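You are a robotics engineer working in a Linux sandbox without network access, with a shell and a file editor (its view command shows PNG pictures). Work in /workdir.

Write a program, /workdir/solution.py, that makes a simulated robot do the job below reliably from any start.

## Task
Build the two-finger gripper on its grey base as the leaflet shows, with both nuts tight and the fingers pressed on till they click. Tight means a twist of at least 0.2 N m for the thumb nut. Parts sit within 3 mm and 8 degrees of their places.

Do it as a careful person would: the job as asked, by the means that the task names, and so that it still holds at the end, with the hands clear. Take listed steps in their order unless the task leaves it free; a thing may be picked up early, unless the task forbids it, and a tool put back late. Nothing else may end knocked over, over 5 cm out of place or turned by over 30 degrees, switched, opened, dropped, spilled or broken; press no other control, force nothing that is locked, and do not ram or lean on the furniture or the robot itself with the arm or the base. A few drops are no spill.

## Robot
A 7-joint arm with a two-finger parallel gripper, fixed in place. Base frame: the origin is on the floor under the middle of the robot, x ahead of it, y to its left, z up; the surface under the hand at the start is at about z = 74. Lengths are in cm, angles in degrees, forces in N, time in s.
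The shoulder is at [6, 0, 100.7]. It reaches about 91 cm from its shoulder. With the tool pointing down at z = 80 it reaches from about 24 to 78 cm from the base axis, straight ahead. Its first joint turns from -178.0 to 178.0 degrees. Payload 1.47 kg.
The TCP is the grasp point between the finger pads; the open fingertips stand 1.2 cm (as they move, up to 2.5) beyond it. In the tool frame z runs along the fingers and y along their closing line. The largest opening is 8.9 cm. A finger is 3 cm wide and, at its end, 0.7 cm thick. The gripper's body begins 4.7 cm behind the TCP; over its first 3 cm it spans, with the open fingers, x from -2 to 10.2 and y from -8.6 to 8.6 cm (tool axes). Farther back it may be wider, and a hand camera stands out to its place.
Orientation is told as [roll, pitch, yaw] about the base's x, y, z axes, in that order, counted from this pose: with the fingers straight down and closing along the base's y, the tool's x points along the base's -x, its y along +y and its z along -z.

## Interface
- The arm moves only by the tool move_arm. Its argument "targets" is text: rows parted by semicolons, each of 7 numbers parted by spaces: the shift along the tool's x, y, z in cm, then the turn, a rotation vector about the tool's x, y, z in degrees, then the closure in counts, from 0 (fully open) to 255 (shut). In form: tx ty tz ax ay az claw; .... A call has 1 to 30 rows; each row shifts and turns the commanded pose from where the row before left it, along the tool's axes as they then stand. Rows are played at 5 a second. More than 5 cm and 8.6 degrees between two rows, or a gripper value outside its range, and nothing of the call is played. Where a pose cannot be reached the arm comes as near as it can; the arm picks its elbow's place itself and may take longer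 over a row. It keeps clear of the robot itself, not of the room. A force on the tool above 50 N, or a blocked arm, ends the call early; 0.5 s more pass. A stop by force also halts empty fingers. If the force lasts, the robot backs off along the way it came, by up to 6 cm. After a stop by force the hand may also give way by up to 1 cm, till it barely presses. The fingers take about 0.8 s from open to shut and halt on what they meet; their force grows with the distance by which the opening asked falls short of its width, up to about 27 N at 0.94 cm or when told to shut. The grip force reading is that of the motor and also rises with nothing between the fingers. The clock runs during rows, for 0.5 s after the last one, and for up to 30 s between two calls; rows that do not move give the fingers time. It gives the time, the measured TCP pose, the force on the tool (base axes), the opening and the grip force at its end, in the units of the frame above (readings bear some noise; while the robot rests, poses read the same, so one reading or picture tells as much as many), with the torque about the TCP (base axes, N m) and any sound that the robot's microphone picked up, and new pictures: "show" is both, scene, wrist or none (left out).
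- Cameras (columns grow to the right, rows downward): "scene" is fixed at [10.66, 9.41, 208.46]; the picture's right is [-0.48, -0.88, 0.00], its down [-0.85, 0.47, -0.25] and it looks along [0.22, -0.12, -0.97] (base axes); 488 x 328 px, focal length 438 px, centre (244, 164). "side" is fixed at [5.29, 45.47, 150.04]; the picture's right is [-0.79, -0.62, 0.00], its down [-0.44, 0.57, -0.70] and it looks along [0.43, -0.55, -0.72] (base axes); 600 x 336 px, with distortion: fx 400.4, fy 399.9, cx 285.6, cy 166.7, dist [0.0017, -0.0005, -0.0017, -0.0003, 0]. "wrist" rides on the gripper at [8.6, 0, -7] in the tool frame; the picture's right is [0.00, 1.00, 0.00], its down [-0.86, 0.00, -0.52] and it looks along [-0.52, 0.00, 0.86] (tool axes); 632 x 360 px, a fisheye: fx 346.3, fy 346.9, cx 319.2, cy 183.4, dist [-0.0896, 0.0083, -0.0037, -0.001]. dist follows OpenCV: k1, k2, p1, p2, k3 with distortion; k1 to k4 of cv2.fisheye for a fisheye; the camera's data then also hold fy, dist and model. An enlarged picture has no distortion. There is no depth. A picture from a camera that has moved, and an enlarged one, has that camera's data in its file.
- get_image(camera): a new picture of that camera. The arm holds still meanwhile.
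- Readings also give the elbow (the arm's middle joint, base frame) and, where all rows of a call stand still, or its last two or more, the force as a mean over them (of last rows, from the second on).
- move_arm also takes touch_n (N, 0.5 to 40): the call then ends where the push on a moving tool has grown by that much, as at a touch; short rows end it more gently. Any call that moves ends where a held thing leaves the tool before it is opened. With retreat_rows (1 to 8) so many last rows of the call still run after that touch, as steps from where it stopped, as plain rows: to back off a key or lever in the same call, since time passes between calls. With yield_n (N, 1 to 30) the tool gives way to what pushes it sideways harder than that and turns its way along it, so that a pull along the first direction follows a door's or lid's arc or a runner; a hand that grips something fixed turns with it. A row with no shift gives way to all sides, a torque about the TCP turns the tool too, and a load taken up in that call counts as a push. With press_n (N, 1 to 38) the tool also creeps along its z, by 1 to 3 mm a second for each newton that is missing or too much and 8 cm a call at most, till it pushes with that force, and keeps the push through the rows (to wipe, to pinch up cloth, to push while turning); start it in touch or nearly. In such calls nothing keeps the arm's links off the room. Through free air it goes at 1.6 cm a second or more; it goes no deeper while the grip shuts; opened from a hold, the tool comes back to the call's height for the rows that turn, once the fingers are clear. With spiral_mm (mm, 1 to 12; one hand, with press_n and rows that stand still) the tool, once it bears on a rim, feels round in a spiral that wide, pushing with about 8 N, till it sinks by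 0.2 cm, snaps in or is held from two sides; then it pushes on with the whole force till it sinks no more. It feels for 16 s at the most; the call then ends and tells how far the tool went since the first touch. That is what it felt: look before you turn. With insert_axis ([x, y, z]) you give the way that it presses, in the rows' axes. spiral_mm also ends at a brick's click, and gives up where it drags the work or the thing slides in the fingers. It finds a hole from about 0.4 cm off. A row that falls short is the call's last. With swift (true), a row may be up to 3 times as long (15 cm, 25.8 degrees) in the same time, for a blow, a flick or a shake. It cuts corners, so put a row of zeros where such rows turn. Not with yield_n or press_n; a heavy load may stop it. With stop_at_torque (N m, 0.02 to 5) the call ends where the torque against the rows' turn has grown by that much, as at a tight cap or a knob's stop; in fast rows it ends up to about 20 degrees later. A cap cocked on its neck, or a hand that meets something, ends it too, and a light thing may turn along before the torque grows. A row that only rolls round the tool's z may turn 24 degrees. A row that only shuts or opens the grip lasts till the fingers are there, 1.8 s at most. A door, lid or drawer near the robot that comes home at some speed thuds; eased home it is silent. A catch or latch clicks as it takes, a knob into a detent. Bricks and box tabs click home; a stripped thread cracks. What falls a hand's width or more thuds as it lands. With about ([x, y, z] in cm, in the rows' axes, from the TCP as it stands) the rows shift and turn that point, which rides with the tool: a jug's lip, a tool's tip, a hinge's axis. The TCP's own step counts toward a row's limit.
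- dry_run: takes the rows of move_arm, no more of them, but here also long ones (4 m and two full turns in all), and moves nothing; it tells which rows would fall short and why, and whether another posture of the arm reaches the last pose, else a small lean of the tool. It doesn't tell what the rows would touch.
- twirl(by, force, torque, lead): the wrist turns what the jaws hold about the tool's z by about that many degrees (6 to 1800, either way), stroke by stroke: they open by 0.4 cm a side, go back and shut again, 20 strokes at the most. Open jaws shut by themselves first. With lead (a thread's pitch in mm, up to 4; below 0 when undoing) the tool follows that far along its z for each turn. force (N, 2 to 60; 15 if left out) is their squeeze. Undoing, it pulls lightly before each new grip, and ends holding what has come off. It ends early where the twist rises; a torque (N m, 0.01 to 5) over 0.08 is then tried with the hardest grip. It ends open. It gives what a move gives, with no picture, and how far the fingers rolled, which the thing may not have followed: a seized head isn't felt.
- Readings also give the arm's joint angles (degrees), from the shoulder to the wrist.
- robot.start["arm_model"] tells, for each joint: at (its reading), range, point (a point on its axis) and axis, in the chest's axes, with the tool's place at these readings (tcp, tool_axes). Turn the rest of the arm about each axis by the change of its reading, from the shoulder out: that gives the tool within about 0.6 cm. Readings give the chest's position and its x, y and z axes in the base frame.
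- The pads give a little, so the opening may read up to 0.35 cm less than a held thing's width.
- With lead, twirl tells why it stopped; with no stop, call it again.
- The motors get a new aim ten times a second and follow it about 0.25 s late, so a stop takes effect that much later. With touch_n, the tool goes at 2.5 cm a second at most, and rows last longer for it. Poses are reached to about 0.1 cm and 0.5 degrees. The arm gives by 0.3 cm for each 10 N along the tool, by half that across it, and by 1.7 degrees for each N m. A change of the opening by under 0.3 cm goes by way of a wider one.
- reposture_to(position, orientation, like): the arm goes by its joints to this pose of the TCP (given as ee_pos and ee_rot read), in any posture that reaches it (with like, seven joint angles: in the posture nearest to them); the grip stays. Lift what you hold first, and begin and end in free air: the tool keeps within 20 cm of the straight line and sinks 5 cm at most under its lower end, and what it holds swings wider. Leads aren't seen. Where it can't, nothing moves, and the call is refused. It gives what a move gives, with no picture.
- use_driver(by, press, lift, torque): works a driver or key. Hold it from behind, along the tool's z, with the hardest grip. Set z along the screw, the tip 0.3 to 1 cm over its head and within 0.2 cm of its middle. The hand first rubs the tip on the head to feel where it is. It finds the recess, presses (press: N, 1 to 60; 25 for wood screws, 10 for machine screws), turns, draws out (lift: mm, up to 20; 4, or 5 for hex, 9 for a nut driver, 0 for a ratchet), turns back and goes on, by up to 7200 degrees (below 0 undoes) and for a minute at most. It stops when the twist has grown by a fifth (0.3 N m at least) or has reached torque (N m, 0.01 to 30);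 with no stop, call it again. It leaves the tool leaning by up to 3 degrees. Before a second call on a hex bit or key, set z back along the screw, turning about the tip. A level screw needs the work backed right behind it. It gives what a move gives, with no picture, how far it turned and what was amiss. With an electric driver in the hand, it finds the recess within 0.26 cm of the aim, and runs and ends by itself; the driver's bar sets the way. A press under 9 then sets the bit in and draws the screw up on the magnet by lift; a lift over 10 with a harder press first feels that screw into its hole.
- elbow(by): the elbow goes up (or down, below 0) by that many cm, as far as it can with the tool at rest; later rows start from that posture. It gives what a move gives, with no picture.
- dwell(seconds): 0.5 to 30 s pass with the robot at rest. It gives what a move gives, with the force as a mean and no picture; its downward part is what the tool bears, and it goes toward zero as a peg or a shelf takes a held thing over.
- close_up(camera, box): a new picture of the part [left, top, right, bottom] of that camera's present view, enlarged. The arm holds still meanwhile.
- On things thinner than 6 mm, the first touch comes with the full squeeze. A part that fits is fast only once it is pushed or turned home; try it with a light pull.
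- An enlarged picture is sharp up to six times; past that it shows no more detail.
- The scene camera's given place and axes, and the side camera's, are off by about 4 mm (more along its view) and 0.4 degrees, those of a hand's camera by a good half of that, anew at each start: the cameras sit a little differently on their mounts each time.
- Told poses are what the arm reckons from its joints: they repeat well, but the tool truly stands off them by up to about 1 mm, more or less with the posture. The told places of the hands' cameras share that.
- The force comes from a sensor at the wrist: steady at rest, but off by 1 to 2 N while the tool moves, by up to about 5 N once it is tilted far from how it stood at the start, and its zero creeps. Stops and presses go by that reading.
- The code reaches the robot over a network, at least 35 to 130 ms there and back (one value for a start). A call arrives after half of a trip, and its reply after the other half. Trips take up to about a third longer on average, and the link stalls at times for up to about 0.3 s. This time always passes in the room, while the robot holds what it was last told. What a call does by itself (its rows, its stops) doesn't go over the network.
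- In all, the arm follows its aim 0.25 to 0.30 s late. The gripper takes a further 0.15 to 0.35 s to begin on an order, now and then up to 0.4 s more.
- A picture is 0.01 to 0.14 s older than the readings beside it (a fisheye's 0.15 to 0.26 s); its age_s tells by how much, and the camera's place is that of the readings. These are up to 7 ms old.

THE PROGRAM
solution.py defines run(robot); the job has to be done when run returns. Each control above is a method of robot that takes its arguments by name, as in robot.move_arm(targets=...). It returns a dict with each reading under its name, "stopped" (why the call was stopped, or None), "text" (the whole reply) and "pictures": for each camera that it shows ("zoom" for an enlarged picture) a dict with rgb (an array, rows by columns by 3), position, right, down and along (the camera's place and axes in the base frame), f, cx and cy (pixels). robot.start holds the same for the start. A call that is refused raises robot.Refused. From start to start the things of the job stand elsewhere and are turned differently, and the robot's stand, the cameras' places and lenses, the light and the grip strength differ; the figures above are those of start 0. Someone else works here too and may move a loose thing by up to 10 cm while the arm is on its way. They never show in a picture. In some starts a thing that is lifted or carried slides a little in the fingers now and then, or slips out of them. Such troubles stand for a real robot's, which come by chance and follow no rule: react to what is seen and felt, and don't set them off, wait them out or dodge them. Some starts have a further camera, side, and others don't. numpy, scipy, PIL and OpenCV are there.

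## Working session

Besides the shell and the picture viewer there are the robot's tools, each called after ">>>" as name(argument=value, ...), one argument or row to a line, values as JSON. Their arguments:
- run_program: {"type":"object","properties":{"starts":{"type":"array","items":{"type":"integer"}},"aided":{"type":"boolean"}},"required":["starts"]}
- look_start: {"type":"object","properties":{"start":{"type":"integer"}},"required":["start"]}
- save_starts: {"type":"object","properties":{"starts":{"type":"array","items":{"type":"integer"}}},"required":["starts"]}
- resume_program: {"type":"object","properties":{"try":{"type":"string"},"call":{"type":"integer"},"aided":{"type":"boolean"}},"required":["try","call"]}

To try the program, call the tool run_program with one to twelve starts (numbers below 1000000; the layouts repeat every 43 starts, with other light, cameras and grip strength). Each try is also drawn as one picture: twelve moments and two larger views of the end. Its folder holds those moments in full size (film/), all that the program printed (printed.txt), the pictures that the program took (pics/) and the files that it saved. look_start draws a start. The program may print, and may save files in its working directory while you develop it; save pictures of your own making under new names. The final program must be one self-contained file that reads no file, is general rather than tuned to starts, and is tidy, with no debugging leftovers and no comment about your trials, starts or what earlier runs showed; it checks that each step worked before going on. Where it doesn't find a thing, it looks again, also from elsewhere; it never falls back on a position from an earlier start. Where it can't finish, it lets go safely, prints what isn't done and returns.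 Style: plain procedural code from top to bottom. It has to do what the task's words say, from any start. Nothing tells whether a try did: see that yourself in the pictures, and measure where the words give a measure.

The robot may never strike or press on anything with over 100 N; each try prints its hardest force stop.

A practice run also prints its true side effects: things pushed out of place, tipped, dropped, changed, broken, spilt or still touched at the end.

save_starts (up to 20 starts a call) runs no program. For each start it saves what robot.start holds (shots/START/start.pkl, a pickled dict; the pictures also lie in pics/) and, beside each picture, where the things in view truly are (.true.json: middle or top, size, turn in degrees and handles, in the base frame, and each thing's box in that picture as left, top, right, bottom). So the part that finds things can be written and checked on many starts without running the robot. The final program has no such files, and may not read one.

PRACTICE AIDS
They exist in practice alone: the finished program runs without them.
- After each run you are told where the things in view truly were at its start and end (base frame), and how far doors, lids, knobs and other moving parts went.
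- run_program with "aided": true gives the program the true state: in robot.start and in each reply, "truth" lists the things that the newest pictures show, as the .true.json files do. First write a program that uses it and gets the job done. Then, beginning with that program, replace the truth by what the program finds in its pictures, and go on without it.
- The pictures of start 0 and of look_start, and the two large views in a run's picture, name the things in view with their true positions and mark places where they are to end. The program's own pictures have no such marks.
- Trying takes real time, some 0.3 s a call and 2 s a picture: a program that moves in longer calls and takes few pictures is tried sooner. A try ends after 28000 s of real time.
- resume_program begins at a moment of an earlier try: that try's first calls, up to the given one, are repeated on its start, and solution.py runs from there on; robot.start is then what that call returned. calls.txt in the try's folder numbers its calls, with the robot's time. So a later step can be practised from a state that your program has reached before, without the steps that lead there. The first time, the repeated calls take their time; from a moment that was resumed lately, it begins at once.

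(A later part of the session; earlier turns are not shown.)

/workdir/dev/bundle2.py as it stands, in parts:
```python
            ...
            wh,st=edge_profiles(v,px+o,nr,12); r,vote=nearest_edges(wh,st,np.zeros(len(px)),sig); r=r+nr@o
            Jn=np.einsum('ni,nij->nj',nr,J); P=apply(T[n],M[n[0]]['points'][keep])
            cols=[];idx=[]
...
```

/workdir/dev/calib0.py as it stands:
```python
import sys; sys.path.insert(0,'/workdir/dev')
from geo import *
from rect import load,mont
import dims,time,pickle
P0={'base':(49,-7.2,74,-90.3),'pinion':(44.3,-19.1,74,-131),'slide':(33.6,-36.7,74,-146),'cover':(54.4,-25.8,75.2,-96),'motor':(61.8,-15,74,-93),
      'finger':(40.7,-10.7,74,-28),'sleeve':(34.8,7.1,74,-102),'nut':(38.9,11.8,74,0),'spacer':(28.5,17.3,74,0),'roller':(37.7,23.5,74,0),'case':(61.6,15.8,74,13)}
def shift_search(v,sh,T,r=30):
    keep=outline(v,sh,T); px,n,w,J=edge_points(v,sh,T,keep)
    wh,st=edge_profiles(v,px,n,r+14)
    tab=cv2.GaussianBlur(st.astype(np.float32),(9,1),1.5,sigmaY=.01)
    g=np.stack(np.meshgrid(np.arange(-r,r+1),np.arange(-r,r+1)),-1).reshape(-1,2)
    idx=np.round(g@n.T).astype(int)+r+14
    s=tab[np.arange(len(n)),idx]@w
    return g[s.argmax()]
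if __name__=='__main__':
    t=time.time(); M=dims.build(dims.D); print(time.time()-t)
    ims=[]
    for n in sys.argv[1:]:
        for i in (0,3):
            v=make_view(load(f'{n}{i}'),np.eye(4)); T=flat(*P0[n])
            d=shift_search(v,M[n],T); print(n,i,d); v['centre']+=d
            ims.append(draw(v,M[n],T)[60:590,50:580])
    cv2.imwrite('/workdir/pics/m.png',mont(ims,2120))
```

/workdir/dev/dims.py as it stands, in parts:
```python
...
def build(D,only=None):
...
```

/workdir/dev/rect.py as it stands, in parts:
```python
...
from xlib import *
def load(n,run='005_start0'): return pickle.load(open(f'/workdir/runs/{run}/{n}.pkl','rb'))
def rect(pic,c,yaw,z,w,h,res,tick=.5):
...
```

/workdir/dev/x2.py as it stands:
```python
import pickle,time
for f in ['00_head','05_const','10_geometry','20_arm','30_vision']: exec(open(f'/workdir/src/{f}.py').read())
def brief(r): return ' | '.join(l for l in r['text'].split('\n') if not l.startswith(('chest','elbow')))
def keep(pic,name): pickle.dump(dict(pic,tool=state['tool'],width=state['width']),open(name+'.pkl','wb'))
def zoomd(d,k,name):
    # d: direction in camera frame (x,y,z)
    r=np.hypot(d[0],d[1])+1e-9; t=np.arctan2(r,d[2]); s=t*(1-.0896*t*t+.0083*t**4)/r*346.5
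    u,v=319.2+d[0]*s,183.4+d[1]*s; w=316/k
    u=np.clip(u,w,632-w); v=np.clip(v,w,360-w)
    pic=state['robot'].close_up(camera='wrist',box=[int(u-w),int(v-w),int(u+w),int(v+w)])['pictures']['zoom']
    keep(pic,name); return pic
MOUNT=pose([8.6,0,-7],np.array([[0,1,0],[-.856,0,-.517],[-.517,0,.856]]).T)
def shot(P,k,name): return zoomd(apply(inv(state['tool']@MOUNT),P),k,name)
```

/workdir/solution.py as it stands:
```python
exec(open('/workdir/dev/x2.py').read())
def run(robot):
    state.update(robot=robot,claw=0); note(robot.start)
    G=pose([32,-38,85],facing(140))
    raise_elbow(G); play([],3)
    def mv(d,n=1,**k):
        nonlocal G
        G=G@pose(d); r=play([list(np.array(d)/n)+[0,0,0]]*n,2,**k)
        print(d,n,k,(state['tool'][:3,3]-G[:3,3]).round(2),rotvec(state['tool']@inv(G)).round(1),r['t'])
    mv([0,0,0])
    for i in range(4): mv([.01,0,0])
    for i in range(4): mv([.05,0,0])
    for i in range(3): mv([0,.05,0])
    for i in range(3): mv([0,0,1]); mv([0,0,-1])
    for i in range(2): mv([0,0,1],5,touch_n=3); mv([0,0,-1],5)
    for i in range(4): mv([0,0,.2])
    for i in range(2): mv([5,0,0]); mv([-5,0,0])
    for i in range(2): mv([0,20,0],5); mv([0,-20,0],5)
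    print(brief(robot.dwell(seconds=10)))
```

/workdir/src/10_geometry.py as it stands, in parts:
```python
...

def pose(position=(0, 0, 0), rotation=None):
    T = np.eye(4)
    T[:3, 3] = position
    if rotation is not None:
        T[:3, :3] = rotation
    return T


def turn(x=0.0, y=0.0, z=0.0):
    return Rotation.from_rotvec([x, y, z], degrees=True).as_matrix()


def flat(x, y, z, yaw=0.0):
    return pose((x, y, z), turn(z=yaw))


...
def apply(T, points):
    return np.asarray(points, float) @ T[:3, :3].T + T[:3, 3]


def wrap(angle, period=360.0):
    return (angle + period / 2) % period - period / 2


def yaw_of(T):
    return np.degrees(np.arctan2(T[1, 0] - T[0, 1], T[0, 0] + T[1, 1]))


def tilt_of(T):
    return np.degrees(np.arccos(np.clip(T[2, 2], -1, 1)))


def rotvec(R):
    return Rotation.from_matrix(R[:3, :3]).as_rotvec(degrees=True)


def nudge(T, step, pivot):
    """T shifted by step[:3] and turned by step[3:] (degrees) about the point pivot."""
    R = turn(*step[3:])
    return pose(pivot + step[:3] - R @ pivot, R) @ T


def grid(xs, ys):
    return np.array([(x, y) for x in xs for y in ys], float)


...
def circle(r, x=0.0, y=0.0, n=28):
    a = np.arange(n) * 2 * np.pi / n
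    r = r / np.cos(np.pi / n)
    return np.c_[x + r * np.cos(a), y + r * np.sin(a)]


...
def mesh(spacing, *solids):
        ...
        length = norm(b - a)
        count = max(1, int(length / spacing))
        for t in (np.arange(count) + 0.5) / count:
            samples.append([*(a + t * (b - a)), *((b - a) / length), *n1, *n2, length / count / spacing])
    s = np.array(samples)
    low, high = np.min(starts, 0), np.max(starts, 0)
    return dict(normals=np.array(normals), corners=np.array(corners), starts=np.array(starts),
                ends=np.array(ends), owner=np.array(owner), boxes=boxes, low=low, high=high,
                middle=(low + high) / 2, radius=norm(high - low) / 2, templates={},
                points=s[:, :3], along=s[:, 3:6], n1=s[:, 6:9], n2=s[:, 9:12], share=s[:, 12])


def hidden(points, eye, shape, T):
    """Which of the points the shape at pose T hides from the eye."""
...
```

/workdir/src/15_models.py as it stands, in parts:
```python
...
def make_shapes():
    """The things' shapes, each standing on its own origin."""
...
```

```bash
cd /workdir; cat > src/00_head.py <<'E'
"""Builds the two-finger gripper kit on its base, in the leaflet's order.

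Every part is found by fitting a model of its edges to pictures from the wrist camera.
Lengths are in cm, angles in degrees, forces in N.
"""
import cv2
import numpy as np
from numpy.linalg import inv, norm
from scipy import ndimage
from scipy.optimize import least_squares
from scipy.spatial.transform import Rotation

E
cat > src/05_const.py <<'E'
DOWN = np.diag([-1.0, 1.0, -1.0])
SHOULDER = np.array([6.0, 0.0, 100.7])
HAND_LENGTH, WRIST_OFFSET, LONGEST_STRETCH = 24.7, 7.6, 64.2
OPEN = 8.88
STUD, POST = 5.6, -0.548

# Boxes (low corner, high corner) round one finger, from the middle of its pad's end, and round the hand's body.
FINGER = [((-1.5, 0, -2.1), (1.5, 0.7, 0)), ((-1.5, 0, -4.3), (1.5, 1.2, -2.1)),
          ((-1.7, 0, -5.2), (1.7, 1.7, -4.3)), ((-1.7, 0, -7.5), (1.7, 4.2, -5.2))]
BODY = [((-2.2, -5.5, -8), (2.2, 5.5, -4.7)), ((2.2, -3.5, -11), (10.4, 3.5, -4.7)), ((-5, -7, -20), (5, 7, -8))]

# Colours as log(red / green), log(blue / green).
TABLE, GREY, GOLD, RED, BLUE, BLACK = range(6)
CHROMA = [(TABLE, -0.36, -0.24), (GREY, 0.02, -0.04), (GOLD, 0.2, -0.8), (GOLD, 0.45, -1.1), (GOLD, 0.0, -0.9),
          (RED, 1.1, 0.0), (BLUE, -0.45, 0.7)]
COLOUR = dict(base=GREY, spacer=GREY, motor=GREY, case=GREY, roller=GREY, pinion=GOLD, slide=GREY, cover=BLUE,
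              nut=GOLD, finger=GOLD, sleeve=RED, leaflet=GREY)
# The turn about its upright after which a thing looks the same; 0 for round things.
PERIOD = dict(base=180, spacer=0, motor=90, case=180, roller=0, pinion=90, slide=360, cover=180,
              nut=0, finger=360, sleeve=180, leaflet=360)

state = {}
random = np.random.default_rng(0)


E
cat > src/20_arm.py <<'E'
# ---------------------------------------------------------------- moving the arm

def note(reply):
    rotation = Rotation.from_euler("xyz", reply["ee_rot"], degrees=True).as_matrix() @ DOWN
    state.update(tool=pose(reply["ee_pos"], rotation), joints=reply["joint angles"], width=reply["width"],
                 force=np.array(reply.get("mean force", reply["wrist_force"])))
    return reply


def facing(yaw, pitch=0.0, roll=0.0):
    """The tool's axes: pitch leans the fingers to the camera's side, roll to the side of its y."""
    return turn(z=yaw) @ DOWN @ turn(y=pitch) @ turn(x=-roll)


def bearing(point):
    return np.degrees(np.arctan2(point[1] - SHOULDER[1], point[0] - SHOULDER[0]))


def wrist_place(T):
    return T[:3, 3] - HAND_LENGTH * T[:3, 2]


def wrist_roll(T):
    """About what the last joint reads at the tool pose T, with the elbow up."""
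    return wrap(bearing(wrist_place(T)) + 180 - yaw_of(T[:3, :3] @ DOWN))


def stretch(T):
    """The distance from shoulder to wrist that the tool pose T calls for."""
    v = wrist_place(T) - SHOULDER
    along = v @ T[:3, 2]
    return np.hypot(along, norm(v - along * T[:3, 2]) - WRIST_OFFSET)


def fingertips(width):
    """How far beyond the TCP the fingers end at this opening."""
    return np.sqrt(5.5 ** 2 - (width / 2 - 0.9) ** 2) - 2.96


def hand_boxes(width):
    """The hand's boxes in the tool frame, each as its eight corners."""
    tip = np.array([0, width / 2, fingertips(width)])
    boxes = [(np.array(box) + tip) * (1, side, 1) for box in FINGER for side in (-1, 1)] + BODY
    return np.array([[(box[i][0], box[j][1], box[k][2]) for i, j, k in np.ndindex(2, 2, 2)] for box in boxes])


def play(rows, **options):
    for first in range(0, len(rows), 30):
        text = "; ".join(" ".join(f"{v:.4f}" for v in row) + f" {state['claw']}" for row in rows[first:first + 30])
        reply = note(state["robot"].move_arm(targets=text, **options))
        if reply["stopped"]:
            break
    return reply


def go(goal, step=3.0, **options):
    """In a straight line to the tool pose goal. Returns the last reply."""
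    start = state["aim"]
    shift, by = goal[:3, 3] - start[:3, 3], rotvec(inv(start) @ goal)
    count = int(max(1, np.ceil(norm(shift) / step), np.ceil(norm(by) / 6)))
    rows = [[*(shift / count @ start[:3, :3] @ turn(*by * i / count)), *by / count] for i in range(count)]
    reply = play(rows + [[0] * 6] * 2, **options)
    state["aim"] = pose(state["tool"][:3, 3], goal[:3, :3]) if reply["stopped"] else goal
    return reply


def travel(goal):
    """By the joints to a tool pose in free air, elbow up. Tells whether the tool got there."""
    q = state["joints"]
    like = [bearing(wrist_place(goal)), q[1], 0, q[3], 0, q[5], wrist_roll(goal)]
    angles = Rotation.from_matrix(goal[:3, :3] @ DOWN).as_euler("xyz", degrees=True)
    try:
        note(state["robot"].reposture_to(position=goal[:3, 3].tolist(), orientation=angles.tolist(),
                                         like=[float(v) for v in like]))
    except state["robot"].Refused:
        return False
    arrived = norm(state["tool"][:3, 3] - goal[:3, 3]) < 1
    state["aim"] = goal if arrived else state["tool"]
    return arrived


def set_opening(width, rest=3):
    state["claw"] = int(np.clip(round((OPEN - width) / 0.035), 0, 255))
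    play([[0] * 6] * rest)


E
cat > src/30_vision.py <<'E'
# ---------------------------------------------------------------- seeing

def told_camera(picture):
    axes = np.c_[picture["right"], picture["down"], picture["along"]]
    return pose(picture["position"], Rotation.from_matrix(axes).as_matrix())


def project(view, points):
    p = apply(inv(view["camera"]), points)
    return view["f"] * p[..., :2] / np.maximum(p[..., 2:], 0.5) + view["centre"]


def pixel_values(image, pixels):
    """The image's values at the pixels, those of its border for pixels outside."""
    column = np.clip(pixels[..., 0] + 0.5, 0, image.shape[-1] - 1).astype(int)
    return image[np.clip(pixels[..., 1] + 0.5, 0, image.shape[-2] - 1).astype(int), column]


def colour_classes(rgb):
    smooth = np.log(cv2.GaussianBlur(rgb.astype(np.float32), (0, 0), 1.2) + 5)
    red, blue = smooth[..., 0] - smooth[..., 1], smooth[..., 2] - smooth[..., 1]
    nearest = np.argmin([(red - a) ** 2 + (blue - b) ** 2 for _, a, b in CHROMA], 0)
    classes = np.array([c[0] for c in CHROMA], np.uint8)[nearest]
    classes[smooth.max(2) < np.median(smooth[..., 1]) - 1.3] = BLACK
    return classes


def make_view(picture, tool, width):
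    """A pinhole picture with its camera, gradients, colour classes and the part that the hand leaves clear."""
    image = cv2.GaussianBlur(np.sqrt(picture["rgb"].astype(np.float32) + 12), (0, 0), 1.0)
    gx, gy = cv2.Sobel(image, -1, 1, 0) / 8, cv2.Sobel(image, -1, 0, 1) / 8
    noise = max(float(np.median(np.sqrt((gx ** 2 + gy ** 2).sum(2) / 2))), 0.012)
    view = dict(told=told_camera(picture), camera=told_camera(picture) @ state["correction"], f=picture["f"],
                centre=np.array([picture["cx"], picture["cy"]]) - 0.5, gx=gx / noise, gy=gy / noise,
                colour=colour_classes(picture["rgb"]))
    blocked = np.pad(np.zeros(np.array(image.shape[:2]) - 2, np.uint8), 1, constant_values=1)
    for corners in hand_boxes(width)[:-len(BODY)]:
        cv2.fillConvexPoly(blocked, cv2.convexHull(project(view, apply(tool, corners)).astype(np.int32)), 1)
    view["clear"] = cv2.dilate(blocked, np.ones((7, 7))) == 0
    return view


def shoot(point, radius):
    """An enlarged view from the wrist camera of what lies within the radius of the point."""
    lens = state["lens"]
    ray = apply(inv(state["tool"] @ state["mount"]), point)
    angle = np.arctan2(norm(ray[:2]), ray[2])
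    pixel = ray[:2] / (norm(ray[:2]) + 1e-9) * lens["f"] * angle * (1 + lens["dist"][0] * angle ** 2)
    size = np.array(lens["rgb"].shape[1::-1])
    half = int(np.clip(lens["f"] * np.arctan(radius / norm(ray)), 60, size.min() / 2))
    x, y = np.clip(pixel + (lens["cx"], lens["cy"]), half, size - half).astype(int).tolist()
    reply = state["robot"].close_up(camera="wrist", box=[x - half, y - half, x + half, y + half])
    return make_view(reply["pictures"]["zoom"], state["tool"], state["width"])


def visible_edges(shape, eye):
    """Indices of the shape's edge points that show from the eye (given in the shape's frame)."""
    to_eye = eye - shape["points"]
    face1, face2 = (to_eye * shape["n1"]).sum(1) > 0, (to_eye * shape["n2"]).sum(1) > 0
    crease = (shape["n1"] * shape["n2"]).sum(1) < 0.88
    keep = np.flatnonzero((face1 != face2) | (face1 & crease))
    return keep[~hidden(shape["points"][keep], eye, shape, np.eye(4))]


def edge_points(view, shape, T, others=()):
    """Of the shape's edges in view: pixels, normals, weights, and how a nudge moves them along the normals."""
    eye = view["camera"][:3, 3]
    keep = visible_edges(shape, apply(inv(T), eye))
    keep = keep[pixel_values(view["clear"], project(view, apply(T, shape["points"][keep])))]
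    for kind, at in others:
        keep = keep[~hidden(apply(T, shape["points"][keep]), eye, SHAPES[kind], at)]
    points = apply(T, shape["points"][keep])
    pixels = project(view, points)
    by_shift = np.stack([project(view, points + d) - pixels for d in np.eye(3) * 1e-3], 2) * 1e3
    along = np.einsum("nij,nj->ni", by_shift, shape["along"][keep] @ T[:3, :3].T)
    length = norm(along, axis=1) + 1e-9
    normals = along[:, ::-1] * (1, -1) / length[:, None]
    slopes = np.einsum("ni,nij->nj", normals, by_shift)
    slopes = np.c_[slopes, np.radians(np.cross(points - apply(T, shape["middle"]), slopes))]
    return pixels, normals, shape["share"][keep] * length * norm(points - eye, axis=1) / view["f"], slopes


def edge_profiles(view, pixels, normals, reach):
    """Along each normal, pixel by pixel: the exact offsets of the picture's edges and their strengths (0 to 1)."""
    offsets = np.arange(-reach - 1, reach + 2.0)
    along = normals[:, ::-1] * (1, -1)
    gx = gy = 0
    for side in (-1.5, 0, 1.5):
        at = ((pixels + side * along)[:, None] + offsets[:, None] * normals[:, None]).astype(np.float32)
        gx = gx + cv2.remap(view["gx"], at, None, cv2.INTER_LINEAR) / 3
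        gy = gy + cv2.remap(view["gy"], at, None, cv2.INTER_LINEAR) / 3
    nx, ny = normals[:, 0, None, None], normals[:, 1, None, None]
    across, lengthwise = norm(gx * nx + gy * ny, axis=2), norm(gx * ny - gy * nx, axis=2)
    left, mid, right = across[:, :-2], across[:, 1:-1], across[:, 2:]
    peak = (mid > left) & (mid >= right) & (mid > 1.7 * lengthwise[:, 1:-1])
    where = offsets[1:-1] + peak * 0.5 * (right - left) / np.maximum(2 * mid - left - right, 1e-6)
    return where, peak * mid ** 4 / (mid ** 4 + 3.5 ** 4)


def nearest_edges(where, strength, expected, sigma):
    votes = strength * np.exp(-0.5 * ((where - expected[:, None]) / sigma) ** 2)
    rows, best = np.arange(len(where)), votes.argmax(1)
    return where[rows, best], votes[rows, best]


def best_step(slopes, weights, strength, moved, width):
    """The step that brings most edge points onto edges, by sampling ever more narrowly."""
    reach = strength.shape[1] // 2
    distance = np.minimum(ndimage.distance_transform_edt(strength < 0.5, sampling=(99, 1)), 99)
    distance[:, [0, -1]] = 99
    rows, steps = np.arange(len(slopes)), np.zeros((1, 6))
    for narrow in (1, 0.5, 0.3, 0.18, 0.1, 0.06):
        steps = np.r_[steps, steps[random.integers(len(steps), size=700)] + random.normal(0, width * narrow, (700, 6))]
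        votes = np.exp(-0.5 * (distance / max(1.2, 0.1 * reach * narrow)) ** 2)
        columns = np.clip(steps @ slopes.T + reach + 0.5, 0, 2 * reach).astype(int)
        scores = votes[rows, columns] @ weights / weights.sum() - 0.004 * ((moved + steps) ** 2).sum(1)
        steps = steps[np.argsort(-scores)[:int(5 + 30 * narrow)]]
    return steps[0]


def fit(kind, T, views, spread, others=(), axes=np.eye(3)):
    """The pose, within about the spread (three shifts, three turns) of T, at which the views show the thing.

    Also returns the share of its edges that the views bear out there.
    """
    shape, basis, moved = SHAPES[kind], np.kron(np.eye(2), axes) * spread, np.zeros(6)
    for width in (1.0, 0.3, 0, 0):
        seen = [(view, *edge_points(view, shape, T, others)) for view in views]
        seen = [s for s in seen if len(s[1]) > 5]
        if not seen:
            return T, 0.0
        weights, slopes = np.concatenate([s[3] for s in seen]), np.concatenate([s[4] for s in seen]) @ basis
        reach = int(np.clip(3 * width * np.percentile(norm(slopes, axis=1), 80), 6, 90))
        where, strength = np.concatenate([edge_profiles(*s[:3], reach) for s in seen], 1)
        step = best_step(slopes, weights, strength, moved, width) if width else np.zeros(6)
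        for sigma in (2.0, 1.5, 1.2):
            offsets, votes = nearest_edges(where, strength, slopes @ step, sigma)
            pull = slopes.T * (votes * weights * 150 / max(weights.sum(), 40))
            step = np.linalg.solve(pull @ slopes + np.eye(6), pull @ offsets - moved)
        T, moved = nudge(T, basis @ step, apply(T, shape["middle"])), moved + step
    return T, votes @ weights / weights.sum()


E
cat > dev/lib.py <<'E'
import pickle,time,sys,glob,json,os
for _f in sorted(glob.glob('/workdir/src/*.py')): exec(compile(open(_f).read(),_f,'exec'))
SHAPES=globals().get('SHAPES') or make_shapes()
state.update(correction=np.eye(4))
def load(n,run='005_start0'): return pickle.load(open(f'/workdir/runs/{run}/{n}.pkl','rb'))
def mont(ims,W=1600):
    rows=[];cur=[]
    for im in ims:
        if cur and sum(i.shape[1] for i in cur)+im.shape[1]>W: rows.append(cur);cur=[]
        cur.append(im)
    rows.append(cur); out=[]
    for r in rows:
        H=max(i.shape[0] for i in r); o=np.zeros((H,W,3),np.uint8); x=0
        for i in r: o[:i.shape[0],x:x+i.shape[1]]=i; x+=i.shape[1]
        out.append(o)
    return np.vstack(out)
def draw(im,view,kind,T,others=(),col=(255,0,255),k=1):
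    for u in edge_points(view,SHAPES[kind],T,others)[0]:
        cv2.circle(im,tuple(np.round(((u+.5)*k-.5)*16).astype(int)),10,col,-1,cv2.LINE_AA,4)
    return im
def bgr(p,k=1,gain=1): return cv2.convertScaleAbs(cv2.resize(p['rgb'][...,::-1],None,fx=k,fy=k,interpolation=cv2.INTER_CUBIC),alpha=gain)
PAL=np.array([(60,130,60),(200,200,200),(0,190,230),(0,0,220),(220,60,0),(0,0,0)],np.uint8)
E
cd dev; sed -n 1,60p bundle2.py
```

```text
import sys; sys.path.insert(0,'/workdir/dev')
from calib0 import *
D={k:v+1e-4*np.sin(i*7.3+1) for i,(k,v) in enumerate(dims.D.items())}
PRE=dict(base='b_ f_ st_ sc_',motor='m_',case='c_',cover='v_',spacer='s_',roller='r_',pinion='p_',slide='l_',finger='g_',nut='n_',sleeve='e_')
keys={n:[k for k in D if any(k.startswith(p) for p in PRE[n].split())] for n in PRE}
D0=dict(D)
import os
V={((n,0),i):make_view(load(f'{n}{i}'),np.eye(4)) for n in P0 for i in range(5)}
P0={(n,0):v for n,v in P0.items()}
P3=dict(base=(49.1,-11.9,74,-90),motor=(41.5,10.4,74,-71),case=(54.1,16.9,74,177),pinion=(44.3,-33.6,74,-140),cover=(57.1,-33.9,75.2,-88),spacer=(33.1,23.4,74,0),roller=(41.6,3.5,74,0),slide=(43.6,-46.4,74,-146),sleeve=(39.4,-16.1,74,-68),nut=(29.3,15.9,74,0),finger=(59.3,-9.5,74,-94))
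for n in P3:
    P0[n,1]=P3[n]
    for i in range(4):
        f=f"{'tube' if n=='spacer' else n}{i}"
        if os.path.exists(f'/workdir/runs/006_start3/{f}.pkl'): V[(n,1),i]=make_view(load(f,'006_start3'),np.eye(4))
FIX='m_sz p_hz s_z r_z l_top g_top n_z e_z c_z'.split()
D.update(b_w=15.4,b_h=8.25,b_z=1.05,f_z=1.75,st_x=5.55,st_z=8.03,f_out=5.18,c_wall=.3,c_r1=.43,l_sz=1.8001,l_sw=1.6001,l_z=1.1001,g_z=1.6001,c_floor=.4001,m_z2=2.8001,m_z3=3.6001,c_w=5.69,p_z=1.1501,p_w0=.15001,r_r=.93,e_cut=.15,e_bev=.15,m_core=4.18,sc_x=6.36,sc_y=2.97); D={k:v+1e-4*np.sin(i*3.1+2) for i,(k,v) in enumerate(D.items())}; D0=dict(D)

T={n:flat(*P0[n]) for n in P0}; C=[np.eye(4),np.eye(4)]; E={k:np.zeros(6) for k in V}
M=dims.build(D)
off={k:shift_search(v,M[k[0][0]],T[k[0]]) for k,v in V.items()}
names=list(P0); dk=list(D)
iT={n:14+4*i for i,n in enumerate(names)}; iD={k:14+4*len(names)+i for i,k in enumerate(dk)}; b=14+4*len(names)+len(dk); iE={k:b+6*i for i,k in enumerate(V)}; N=b+6*len(V)
def small(s): return pose(s[:3],turn(*s[3:]))
def cam(k,C,e):
    c=V[k]['told']@C
    return nudge(c,e,c[:3,3])
PS=np.zeros(2)
for it,sig in enumerate([4,3,3,2,2,1.5,1.5,1.2,1.2,1,1,1]):
    H=np.zeros((N,N)); g=np.zeros(N); M=dims.build(D); q={}
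    for n in names:
        dP={}
        for d in keys[n[0]]:
            p2=dims.build(dict(D,**{d:D[d]+1e-7}),n[0])[n[0]]['points']
            dP[d]=(p2-M[n[0]]['points'])*1e7
        for i in range(5):
            k=(n,i)
            if k not in V: continue
            v=V[k]; v['camera']=cam(k,C[n[1]],E[k])
            keep=outline(v,M[n[0]],T[n]); px,nr,w,J=edge_points(v,M[n[0]],T[n],keep)
            o=off[k] if it==0 else np.zeros(2)
            wh,st=edge_profiles(v,px+o,nr,12); r,vote=nearest_edges(wh,st,np.zeros(len(px)),sig); r=r+nr@o
            Jn=np.einsum('ni,nij->nj',nr,J); P=apply(T[n],M[n[0]]['points'][keep])
            cols=[];idx=[]
            for j in range(6):
                s=np.eye(6)[j]*1e-4
                cols.append(((project(dict(v,camera=cam(k,C[n[1]]@small(s),E[k])),P)-px)*nr).sum(1)*1e4); idx.append(j+6*n[1])
                cols.append(((project(dict(v,camera=cam(k,C[n[1]],E[k]+s)),P)-px)*nr).sum(1)*1e4); idx.append(iE[k]+j)
            for a,j in enumerate((0,1,2,5)): cols.append(Jn[:,j]); idx.append(iT[n]+a)
            for d in keys[n[0]]: cols.append((Jn[:,:3]*(dP[d][keep]@T[n][:3,:3].T)).sum(1)); idx.append(iD[d])
            cols+=[nr[:,0],nr[:,1]]; idx+=[12,13]
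            A=np.array(cols).T; W=w*vote*.3
            H[np.ix_(idx,idx)]+=A.T@(A*W[:,None]); g[idx]+=A.T@(W*r)
            q.setdefault(n,[]).append((w@vote/w.sum()))
    pri=np.ones(N)*1e-3; cur=np.zeros(N)
    for d in dk: pri[iD[d]]=1/(.05 if it>1 else .002)**2; cur[iD[d]]=(D[d]-D0[d])*.2
    pri[12:14]=100; cur[12:14]=PS
    for d in FIX: pri[iD[d]]=1/(.001 if d=='st_x' else .006)**2; cur[iD[d]]=D[d]-D0[d]
    for n in names: pri[iT[n]+2]=1/.03**2; cur[iT[n]+2]=T[n][2,3]-P0[n][2]; pri[iT[n]+3]=1
    for k in V: pri[iE[k]:iE[k]+6]=1/np.array([.02]*3+[.03]*3)**2; cur[iE[k]:iE[k]+6]=E[k]
```

```bash
cd /workdir/dev; cat > t_fit.py <<'E'
exec(open('/workdir/dev/lib.py').read())
D,C,TT,E=pickle.load(open('bundle.pkl','rb'))[:4]
rng=np.random.default_rng(1)
for kind in SHAPES:
    if kind=='leaflet': continue
    errs=[];sc=[];t0=time.time();n=0
    for r,run in enumerate(['005_start0','006_start3']):
        for i in range(5):
            f=f"{'tube' if kind=='spacer' and r else kind}{i}"
            if not os.path.exists(f'/workdir/runs/{run}/{f}.pkl'): continue
            p=load(f,run); state['correction']=C[r]
            v=make_view(p,p['tool'] if 'tool' in p else pose(p['p'],p['R']),8.88)
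            T=TT[kind,r]
            for k in range(4):
                d=rng.uniform(-.4,.4,2); a=rng.uniform(-8,8)*min(1,3/SHAPES[kind]['radius'])*(PERIOD[kind]>0)
                T0=nudge(T,np.r_[d,0,0,0,a],T[:3,3])
                T1,s=fit(kind,T0,[v],[.25,.25,.02,0,0,5*min(1,3/SHAPES[kind]['radius'])*(PERIOD[kind]>0)]); n+=1
                errs.append([norm((T1-T)[:2,3]),abs(wrap(yaw_of(T1)-yaw_of(T)))]); sc.append(s)
    errs=np.array(errs)
    print(kind,n,'pos',np.percentile(errs[:,0],[50,90,100]).round(3),'yaw',np.percentile(errs[:,1],[50,90,100]).round(2),'score',np.percentile(sc,[0,10,50,100]).round(2),'t',round((time.time()-t0)/n,3))
E
python t_fit.py
```

```text
base 36 pos [0.028 0.049 0.056] yaw [0.07 0.26 0.43] score [0.64 0.66 0.7  0.74] t 0.1
spacer 28 pos [0.028 0.052 0.053] yaw [0. 0. 0.] score [0.74 0.74 0.8  0.84] t 0.038
motor 36 pos [0.031 0.048 0.051] yaw [0.01 0.07 0.08] score [0.78 0.79 0.83 0.86] t 0.113
case 32 pos [0.036 0.062 0.066] yaw [0.06 0.14 0.19] score [0.68 0.68 0.7  0.78] t 0.055
roller 28 pos [0.014 0.042 0.043] yaw [0. 0. 0.] score [0.71 0.71 0.75 0.81] t 0.033
pinion 28 pos [0.013 0.044 0.044] yaw [0.05 0.09 0.09] score [0.73 0.73 0.75 0.81] t 0.059
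slide 36 pos [0.031 0.064 0.073] yaw [0.04 0.14 0.17] score [0.7  0.72 0.77 0.81] t 0.075
cover 32 pos [0.028 0.052 0.054] yaw [0.03 0.12 0.12] score [0.68 0.68 0.75 0.88] t 0.058
nut 28 pos [0.011 0.022 0.022] yaw [0. 0. 0.] score [0.56 0.56 0.6  0.77] t 0.033
finger 28 pos [0.02 0.03 0.03] yaw [0.06 0.12 0.12] score [0.79 0.79 0.82 0.88] t 0.049
sleeve 28 pos [0.03  0.038 0.039] yaw [0.05 0.24 0.25] score [0.71 0.71 0.81 0.84] t 0.036
```

```bash
cd /workdir; cat > src/35_search.py <<'E'
def edge_distances(view, colour):
    """For eight directions: how many pixels away the nearest such edge is that borders on the colour."""
    if colour not in view:
        xx, yy, xy = [(view[a] * view[b]).sum(2) for a, b in (("gx", "gx"), ("gy", "gy"), ("gx", "gy"))]
        angle, size = 0.5 * np.arctan2(2 * xy, xx - yy), 10 * np.sqrt(xx + yy)
        edges = cv2.Canny(np.int16(size * np.cos(angle)), np.int16(size * np.sin(angle)), 30, 50, L2gradient=True)
        edges = (edges > 0) & (cv2.dilate(np.uint8(view["colour"] == colour), np.ones((7, 7))) > 0)
        view[colour] = np.vstack([
            cv2.distanceTransform(np.uint8(~edges | (abs(wrap(angle - k * np.pi / 8, np.pi)) > 0.4)), cv2.DIST_L2, 3)
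            for k in range(8)]).clip(0, 255).astype(np.uint8)
    return view[colour]


def templates(shape, directions):
    """For each direction to the eye: 60 of the edge points that show, and the edges' directions there."""
    keys, index = np.unique(np.round(3 * directions).astype(int) @ (1, 7, 49), return_inverse=True)
    for number, key in enumerate(keys):
        if key not in shape["templates"]:
            direction = np.round(3 * directions[np.argmax(index == number)])
            direction /= norm(direction)
            keep = visible_edges(shape, shape["middle"] + (25 + shape["radius"]) * direction)
            total = np.cumsum(shape["share"][keep] * norm(np.cross(shape["along"][keep], direction), axis=1))
            keep = keep[np.searchsorted(total, (np.arange(60) + 0.5) / 60 * total[-1])]
            shape["templates"][key] = np.float32([shape["points"][keep] - shape["middle"], shape["along"][keep]])
    return np.array([shape["templates"][key] for key in keys]), index


def template_scores(kind, rotation, middles, view, tolerance):
    """For the thing at each of the middles: the sum of its edge points' matches, and their number."""
    to_camera = inv(view["camera"])
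    ahead = np.float32(apply(to_camera, middles))
    table, index = templates(SHAPES[kind], -ahead / norm(ahead, axis=1)[:, None] @ to_camera[:3, :3] @ rotation)
    table = table @ np.float32(to_camera[:3, :3] @ rotation).T
    points, along = table[index, 0] + ahead[:, None], table[index, 1]
    rays = points[..., :2] / points[..., 2:]
    along = along[..., :2] - rays * along[..., 2:]
    height, width = view["clear"].shape
    pixels = np.clip(rays * view["f"] + np.float32(view["centre"] + 0.5), 0, (width - 1, height - 1)).astype(int)
    band = np.round(np.arctan2(-along[..., 0], along[..., 1]) * 8 / np.pi).astype(int) % 8
    clear = view["clear"][pixels[..., 1], pixels[..., 0]]
    miss = edge_distances(view, COLOUR[kind])[band * height + pixels[..., 1], pixels[..., 0]]
    miss = miss * points[..., 2] / (view["f"] * tolerance)
    return (clear / (1 + miss ** 2)).sum(1), clear.sum(1)


def plausible(kind, middles, view):
    """Whether the view has each place in sight, and whether it shows the thing's colour there, amid the table's."""
    pixels = project(view, middles)
    scale = view["f"] / norm(view["camera"][:3, 3] - middles.mean(0))
    near, round_about = int(1.6 * scale) + 1, int(2 * (SHAPES[kind]["radius"] + 1.5) * scale)
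    coloured = cv2.blur(np.float32(view["colour"] == COLOUR[kind]), (near, near)) > 0.08
    amid_table = cv2.blur(np.float32(view["colour"] == TABLE), (round_about, round_about)) > 0.25
    return pixel_values(view["clear"], pixels), pixel_values(coloured & amid_table, pixels)


def colour_share(kind, T, views):
    """How much of the thing's surface that faces up, just inside its edges, has its colour in the views."""
    shape, hits = SHAPES[kind], []
    for view in views:
        keep = visible_edges(shape, apply(inv(T), view["camera"][:3, 3]))
        keep = keep[np.maximum(shape["n1"][keep] @ T[2, :3], shape["n2"][keep] @ T[2, :3]) > 0.45]
        pixels = project(view, apply(T, shape["points"][keep]))
        coloured = cv2.dilate(np.uint8(view["colour"] == COLOUR[kind]), np.ones((7, 7)))
        hits += list(pixel_values(coloured, pixels)[pixel_values(view["clear"], pixels)])
    return np.mean(hits) if hits else 0.0


def search(kind, views, rest, centre, extent, count):
    """The likeliest poses of a thing that rests as given within the extent of the centre: (score, pose), best first."""
    shape = SHAPES[kind]
    tolerance = 0.12 + 0.03 * shape["radius"]
    steps = np.arange(-extent, extent, 1.5 * tolerance)
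    places = grid(steps, steps)
    places = places[norm(places, axis=1) < extent] + centre[:2]
    middles = np.c_[places, np.full(len(places), apply(rest, shape["middle"])[2])]
    in_sight, likely = np.swapaxes([plausible(kind, middles, view) for view in views], 0, 1)
    keep = (in_sight & likely).sum(0) > 0.5 * in_sight.sum(0)
    middles, in_sight = middles[keep], in_sight[:, keep]
    arm = norm(((shape["starts"] - shape["middle"]) @ rest[:3, :3].T)[:, :2], axis=1).max()
    period = PERIOD[kind] if tilt_of(rest) % 180 < 1 else 360
    yaws = np.linspace(0, period, int(np.radians(period) * arm / (2 * tolerance)) + 1, endpoint=False)
    hits, counts = np.zeros((2, len(middles), len(yaws)))
    for view, use in zip(views, in_sight):
        for j, yaw in enumerate(yaws if use.any() else ()):
            hit, number = template_scores(kind, turn(z=yaw) @ rest[:3, :3], middles[use], view, tolerance)
            hits[use, j] += hit
            counts[use, j] += number
    scores, found = hits / np.maximum(counts + 4, 44), []
    while len(found) < count and scores.size and scores.max() > 0.3:
        i, j = np.unravel_index(scores.argmax(), scores.shape)
        T = pose(middles[i], turn(z=yaws[j]) @ rest[:3, :3]) @ pose(-shape["middle"])
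        showing = [view for view, use in zip(views, in_sight) if use[i]]
        T, share = fit(kind, T, showing, [tolerance, tolerance, 0.1, 0, 0, bool(period) * 60 * tolerance / arm])
        found.append((share * colour_share(kind, T, showing), T))
        near = norm(middles - middles[i], axis=1) < 0.35 * shape["radius"] + 0.5
        scores[np.ix_(near, abs(wrap(yaws - yaws[j], period or 360)) < 20)] = 0
    return sorted(found, key=lambda item: -item[0])


E
cat > dev/hooks.py <<'E'
# ---- dev hooks
import pickle,time
_n=[0]
_mv=make_view
def make_view(picture,tool,width):
    v=_mv(picture,tool,width); _n[0]+=1; v['n']=_n[0]
    pickle.dump(dict(picture,rgb=cv2.imencode('.png',picture['rgb'])[1],tool=tool,width=width,correction=state['correction'],tag=state.get('tag')),open(f'v{_n[0]:03d}.pkl','wb'))
    return v
E
cat >> dev/lib.py <<'E'
def loadv(run,n):
    d=glob.glob(f'/workdir/runs/{run}*')[0] if not os.path.isdir(str(run)) else run
    p=pickle.load(open(f'{d}/v{n:03d}.pkl','rb')); p['rgb']=cv2.imdecode(p['rgb'],1); state['correction']=p['correction']
    v=make_view(p,p['tool'],p['width']); v['rgb']=p['rgb']; v['tool']=p['tool']; v['width']=p['width']; v['tag']=p['tag']; return v
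E
cat > dev/x3.py <<'E'
SHAPES=make_shapes()
def looking_at(point,distance,yaw,pitch):
    R=facing(yaw,pitch)
    return pose(point-R@apply(state['mount'],(0,0,distance)),R)
def run(robot):
    note(robot.start); w=robot.start['pictures']['wrist']
    state.update(robot=robot,claw=0,aim=state['tool'],lens=w,mount=inv(state['tool'])@told_camera(w),correction=np.eye(4))
    t0=time.time()
    for b in (0,35):
        P=np.array([6+50*np.cos(np.radians(b)),50*np.sin(np.radians(b)),74])
        print(travel(looking_at(P,48,b+180,25)),state['joints'],state['tool'][:3,3]); play([[0]*6]*2)
        shoot(P,50); print(time.time()-t0)
E
cat > build.sh <<'E'
#!/bin/bash
# build.sh            -> final ; build.sh dev [extra.py] -> with hooks
cd /workdir; cat src/*.py > solution.py
if [ "$1" = dev ]; then cat dev/hooks.py >> solution.py; shift; for f in "$@"; do cat dev/$f >> solution.py; done; fi
python -m py_compile solution.py && wc -l solution.py
E
chmod +x build.sh; ./build.sh dev x3.py
```

```text
572 solution.py
```

>>> run_program(
  starts=[2,6,10,12],
  aided=true,
)

```text
start 2: the program ran to its end; ended at 8 s after 6 calls; force stops 0; side effects: none; picture: runs/008_start2/film.png
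truly, at the start (base frame, cm): gear motor middle [53.4, 63.9, 76.8], turned 131.0 degrees; gear case middle [31.8, 67.4, 74.9], turned -149.0 degrees; brass pinion middle [44.5, 36.4, 75.1], turned 17.0 degrees; slotted cover middle [68.7, 42.6, 75.4], turned -39.0 degrees; spacer tube middle [38.8, 53.9, 75.8], turned 58.0 degrees; guide roller middle [64.0, 22.4, 74.6], turned 6.0 degrees; toothed slide middle [49.7, 31.0, 75.6], turned 98.0 degrees; finger sleeve middle [34.6, 51.6, 75.2], turned -20.0 degrees; spacer tube middle [27.1, 56.0, 75.8], turned -42.0 degrees; guide roller middle [13.6, 58.1, 74.6], turned 127.0 degrees; toothed slide middle [38.3, 33.2, 75.6], turned -56.0 degrees; finger sleeve middle [30.0, 46.1, 75.2], turned -70.0 degrees; thumb nut middle [43.0, 42.6, 75.2], turned 7.0 degrees; gripper finger middle [73.0, 16.7, 77.1], turned -135.0 degrees; thumb nut middle [37.8, 62.4, 75.2], turned 75.0 degrees; gripper finger middle [17.6, 51.0, 77.1], turned 32.0 degrees
truly, at the end (base frame, cm): gear motor middle [53.4, 63.9, 76.8], turned 131.0 degrees; gear case middle [31.8, 67.4, 74.9], turned -149.0 degrees; brass pinion middle [44.5, 36.4, 75.1], turned 17.0 degrees; slotted cover middle [68.7, 42.6, 75.4], turned -39.0 degrees; spacer tube middle [38.8, 53.9, 75.8], turned 58.0 degrees; guide roller middle [64.0, 22.4, 74.6], turned 6.0 degrees; toothed slide middle [49.7, 31.0, 75.6], turned 98.0 degrees; finger sleeve middle [34.6, 51.6, 75.2], turned -20.0 degrees; spacer tube middle [27.1, 56.0, 75.8], turned -42.0 degrees; guide roller middle [13.6, 58.1, 74.6], turned 127.0 degrees; toothed slide middle [38.3, 33.2, 75.6], turned -56.0 degrees; finger sleeve middle [30.0, 46.1, 75.2], turned -70.0 degrees; thumb nut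 middle [43.0, 42.6, 75.2], turned 7.0 degrees; gripper finger middle [73.0, 16.7, 77.1], turned -135.0 degrees; thumb nut middle [37.8, 62.4, 75.2], turned 75.0 degrees; gripper finger middle [17.6, 51.0, 77.1], turned 32.0 degrees
True [-27.9, -16.0, 24.3, 116.2, 9.9, 53.6, -7.1] [ 5.6260e+01 -3.0000e-02  1.1175e+02]
5.73966383934021
True [33.6, -14.4, 1.4, 116.3, 0.1, 53.0, 0.1] [ 47.14  28.85 111.73]
10.1438307762146

start 6: the program ran to its end; ended at 8 s after 6 calls; force stops 0; side effects: none; picture: runs/008_start6/film.png
truly, at the start (base frame, cm): gear motor middle [43.5, 35.5, 76.8], turned 39.0 degrees; gear case middle [45.5, 56.1, 74.9], turned -49.0 degrees; brass pinion middle [59.3, 34.1, 75.1], turned 142.0 degrees; slotted cover middle [65.9, 38.0, 75.4], turned -55.0 degrees; spacer tube middle [18.5, 42.8, 75.8], turned -53.0 degrees; guide roller middle [56.8, 48.5, 74.6], turned 23.0 degrees; toothed slide middle [70.0, 18.9, 75.6], turned -175.0 degrees; finger sleeve middle [39.3, 28.0, 75.2], turned -42.0 degrees; spacer tube middle [39.7, 65.9, 75.8], turned 140.0 degrees; guide roller middle [32.9, 72.5, 74.6], turned -55.0 degrees; toothed slide middle [38.4, 23.4, 75.6], turned 130.0 degrees; finger sleeve middle [26.9, 41.9, 75.2], turned -40.0 degrees; thumb nut middle [33.9, 60.9, 75.2], turned 158.0 degrees; gripper finger middle [29.2, 47.4, 77.1], turned 66.0 degrees; thumb nut middle [35.2, 48.5, 75.2], turned 84.0 degrees; gripper finger middle [48.2, 24.3, 77.1], turned 95.0 degrees
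truly, at the end (base frame, cm): gear motor middle [43.5, 35.5, 76.8], turned 39.0 degrees; gear case middle [45.5, 56.1, 74.9], turned -49.0 degrees; brass pinion middle [59.3, 34.1, 75.1], turned 142.0 degrees; slotted cover middle [65.9, 38.0, 75.4], turned -55.0 degrees; spacer tube middle [18.5, 42.8, 75.8], turned -53.0 degrees; guide roller middle [56.8, 48.5, 74.6], turned 23.0 degrees; toothed slide middle [70.0, 18.9, 75.6], turned -175.0 degrees; finger sleeve middle [39.3, 28.0, 75.2], turned -42.0 degrees; spacer tube middle [39.7, 65.9, 75.8], turned 140.0 degrees; guide roller middle [32.9, 72.5, 74.6], turned -55.0 degrees; toothed slide middle [38.4, 23.4, 75.6], turned 130.0 degrees; finger sleeve middle [26.9, 41.9, 75.2], turned -40.0 degrees; thumb nut middle [33.9, 60.9, 75.2], turned 158.0 degrees; gripper finger middle [29.2, 47.4, 77.1], turned 66.0 degrees; thumb nut middle [35.2, 48.5, 75.2], turned 84.0 degrees; gripper finger middle [48.2, 24.3, 77.1], turned 95.0 degrees
True [-15.0, -14.7, 13.0, 116.1, 5.1, 53.2, -3.9] [ 5.6330e+01 -8.0000e-02  1.1184e+02]
5.697783946990967
True [35.1, -14.3, 0.0, 116.2, -0.3, 53.1, 0.6] [ 47.15  28.86 111.82]
10.337796688079834

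start 10: the program ran to its end; ended at 9 s after 6 calls; force stops 0; side effects: none; picture: runs/008_start10/film.png
truly, at the start (base frame, cm): gear motor middle [51.1, 22.0, 76.8], turned -161.0 degrees; gear case middle [36.7, 45.4, 74.9], turned -85.0 degrees; brass pinion middle [82.1, 29.4, 75.1], turned 118.0 degrees; slotted cover middle [77.3, 20.4, 75.4], turned -48.0 degrees; spacer tube middle [45.0, 50.3, 75.8], turned 40.0 degrees; guide roller middle [29.3, 55.2, 74.6], turned 131.0 degrees; toothed slide middle [61.1, 13.9, 75.6], turned -146.0 degrees; finger sleeve middle [43.3, 28.0, 75.2], turned -50.0 degrees; spacer tube middle [46.5, 31.5, 75.8], turned 170.0 degrees; guide roller middle [39.8, 25.2, 74.6], turned -31.0 degrees; toothed slide middle [72.8, 5.7, 75.6], turned 48.0 degrees; finger sleeve middle [36.5, 31.6, 75.2], turned -50.0 degrees; thumb nut middle [59.1, 21.3, 75.2], turned -144.0 degrees; gripper finger middle [68.9, 39.6, 77.1], turned 83.0 degrees; thumb nut middle [44.9, 18.5, 75.2], turned 27.0 degrees; gripper finger middle [54.3, 16.2, 77.1], turned 174.0 degrees
truly, at the end (base frame, cm): gear motor middle [51.1, 22.0, 76.8], turned -161.0 degrees; gear case middle [36.7, 45.4, 74.9], turned -85.0 degrees; brass pinion middle [82.1, 29.4, 75.1], turned 118.0 degrees; slotted cover middle [77.3, 20.4, 75.4], turned -48.0 degrees; spacer tube middle [45.0, 50.3, 75.8], turned 40.0 degrees; guide roller middle [29.3, 55.2, 74.6], turned 131.0 degrees; toothed slide middle [61.1, 13.9, 75.6], turned -146.0 degrees; finger sleeve middle [43.3, 28.0, 75.2], turned -50.0 degrees; spacer tube middle [46.5, 31.5, 75.8], turned 170.0 degrees; guide roller middle [39.8, 25.2, 74.6], turned -31.0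 degrees; toothed slide middle [72.8, 5.7, 75.6], turned 48.0 degrees; finger sleeve middle [36.5, 31.6, 75.2], turned -50.0 degrees; thumb nut middle [59.1, 21.3, 75.2], turned -144.0 degrees; gripper finger middle [68.9, 39.6, 77.1], turned 83.0 degrees; thumb nut middle [44.9, 18.5, 75.2], turned 27.0 degrees; gripper finger middle [54.3, 16.2, 77.1], turned 174.0 degrees
True [30.2, -16.1, -26.4, 116.0, -10.4, 53.5, 7.5] [5.6380e+01 1.0000e-02 1.1182e+02]
5.560067653656006
True [34.7, -14.1, 0.1, 116.0, 0.3, 53.1, -0.4] [ 47.29  28.81 111.75]
10.058735847473145

start 12: the program ran to its end; ended at 8 s after 6 calls; force stops 0; side effects: none; picture: runs/008_start12/film.png
truly, at the start (base frame, cm): gear motor middle [15.3, 67.5, 76.8], turned 1.0 degrees; gear case middle [27.8, 60.6, 74.9], turned -27.0 degrees; brass pinion middle [36.3, 25.6, 75.1], turned -4.0 degrees; slotted cover middle [49.3, 22.6, 75.4], turned -47.0 degrees; spacer tube middle [23.8, 45.8, 75.8], turned -174.0 degrees; guide roller middle [7.9, 43.5, 74.6], turned -45.0 degrees; toothed slide middle [58.4, 25.6, 75.6], turned -100.0 degrees; finger sleeve middle [25.6, 37.3, 75.2], turned -11.0 degrees; spacer tube middle [-5.3, 50.6, 75.8], turned -48.0 degrees; guide roller middle [37.8, 52.8, 74.6], turned -73.0 degrees; toothed slide middle [51.3, 41.0, 75.6], turned 170.0 degrees; finger sleeve middle [19.9, 51.8, 75.2], turned -43.0 degrees; thumb nut middle [11.6, 53.3, 75.2], turned 25.0 degrees; gripper finger middle [42.9, 47.7, 77.1], turned 74.0 degrees; thumb nut middle [12.8, 28.4, 75.2], turned -148.0 degrees; gripper finger middle [55.8, 9.4, 77.1], turned -90.0 degrees
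truly, at the end (base frame, cm): gear motor middle [15.3, 67.5, 76.8], turned 1.0 degrees; gear case middle [27.8, 60.6, 74.9], turned -27.0 degrees; brass pinion middle [36.3, 25.6, 75.1], turned -4.0 degrees; slotted cover middle [49.3, 22.6, 75.4], turned -47.0 degrees; spacer tube middle [23.8, 45.8, 75.8], turned -174.0 degrees; guide roller middle [7.9, 43.5, 74.6], turned -45.0 degrees; toothed slide middle [58.4, 25.6, 75.6], turned -100.0 degrees; finger sleeve middle [25.6, 37.3, 75.2], turned -11.0 degrees; spacer tube middle [-5.3, 50.6, 75.8], turned -48.0 degrees; guide roller middle [37.8, 52.8, 74.6], turned -73.0 degrees; toothed slide middle [51.3, 41.0, 75.6], turned 170.0 degrees; finger sleeve middle [19.9, 51.8, 75.2], turned -43.0 degrees; thumb nut middle [11.6, 53.3, 75.2], turned 25.0 degrees; gripper finger middle [42.9, 47.7, 77.1], turned 74.0 degrees; thumb nut middle [12.8, 28.4, 75.2], turned -148.0 degrees; gripper finger middle [55.8, 9.4, 77.1], turned -90.0 degrees
True [-22.2, -15.4, 19.7, 116.0, 7.2, 53.6, -4.9] [ 56.23   0.16 111.86]
5.799995183944702
True [36.0, -14.5, -0.8, 116.4, -0.3, 53.1, 0.5] [ 47.02  28.91 111.8 ]
9.845967769622803
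```

```bash
cd /workdir; ls -la --time-style=full-iso runs/*/v00*.pkl
```

```text
-rw-r--r-- 1 agent agent 551443 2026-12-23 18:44:42.956130581 +0000 runs/008_start10/v001.pkl
-rw-r--r-- 1 agent agent 563934 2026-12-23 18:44:47.454868663 +0000 runs/008_start10/v002.pkl
-rw-r--r-- 1 agent agent 511540 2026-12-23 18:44:41.795903740 +0000 runs/008_start12/v001.pkl
-rw-r--r-- 1 agent agent 570400 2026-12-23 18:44:45.841965489 +0000 runs/008_start12/v002.pkl
-rw-r--r-- 1 agent agent 403070 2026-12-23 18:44:42.698742477 +0000 runs/008_start2/v001.pkl
-rw-r--r-- 1 agent agent 429913 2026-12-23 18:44:47.103094944 +0000 runs/008_start2/v002.pkl
-rw-r--r-- 1 agent agent 416700 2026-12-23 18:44:41.762334622 +0000 runs/008_start6/v001.pkl
-rw-r--r-- 1 agent agent 448653 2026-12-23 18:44:46.402647196 +0000 runs/008_start6/v002.pkl
```

```bash
cd /workdir/dev; cat > t1.py <<'E'
exec(open('/workdir/dev/lib.py').read())
ims=[]
for s in (2,6,10,12):
    v=loadv(f'008_start{s}',2); print(v['f'],v['rgb'].shape)
    t0=time.time()
    r=search('base',[v],flat(0,0,74),np.array([50,20,74]),50,4)
    print(s,time.time()-t0,[(round(a,2),T[:3,3].round(1),round(yaw_of(T))) for a,T in r])
    im=bgr(v)
    if r: draw(im,v,'base',r[0][1])
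    c=PAL[v['colour']]; c[~v['clear']]//=2
    ims+=[cv2.resize(im,(450,450),interpolation=cv2.INTER_AREA),cv2.resize(c,(450,450))]
cv2.imwrite('/tmp/a.png',mont(ims,1800))
E
python t1.py
```

```text
453.3 (632, 632, 3)
2 0.6585311889648438 [(np.float64(0.75), array([50.2, 47.6, 73.9]), 135), (np.float64(0.22), array([46.4, 51.4, 74. ]), 134), (np.float64(0.21), array([50.9, 47.8, 74. ]), 119), (np.float64(0.11), array([69.3, 42.1, 74.1]), 141)]
453.3 (632, 632, 3)
6 0.521747350692749 [(np.float64(0.78), array([46.4, 44. , 73.7]), 135), (np.float64(0.3), array([47.2, 44.4, 74. ]), 119), (np.float64(0.21), array([44. , 48.6, 74. ]), 112), (np.float64(0.19), array([43.1, 57.7, 74. ]), 114)]
453.3 (632, 632, 3)
10 0.5077455043792725 [(np.float64(0.81), array([57.5, 33.5, 74.2]), 135), (np.float64(0.29), array([57.5, 33. , 74. ]), 122), (np.float64(0.21), array([58. , 33.9, 74. ]), 156), (np.float64(0.09), array([57.6, 33.8, 74. ]), 7)]
453.3 (632, 632, 3)
12 0.48960113525390625 [(np.float64(0.79), array([35.9, 40.1, 73.8]), 135), (np.float64(0.38), array([63.1, 41. , 73.9]), 133), (np.float64(0.26), array([70.2, 39.1, 74. ]), 31), (np.float64(0.23), array([65.9, 38. , 73.9]), 132)]
```

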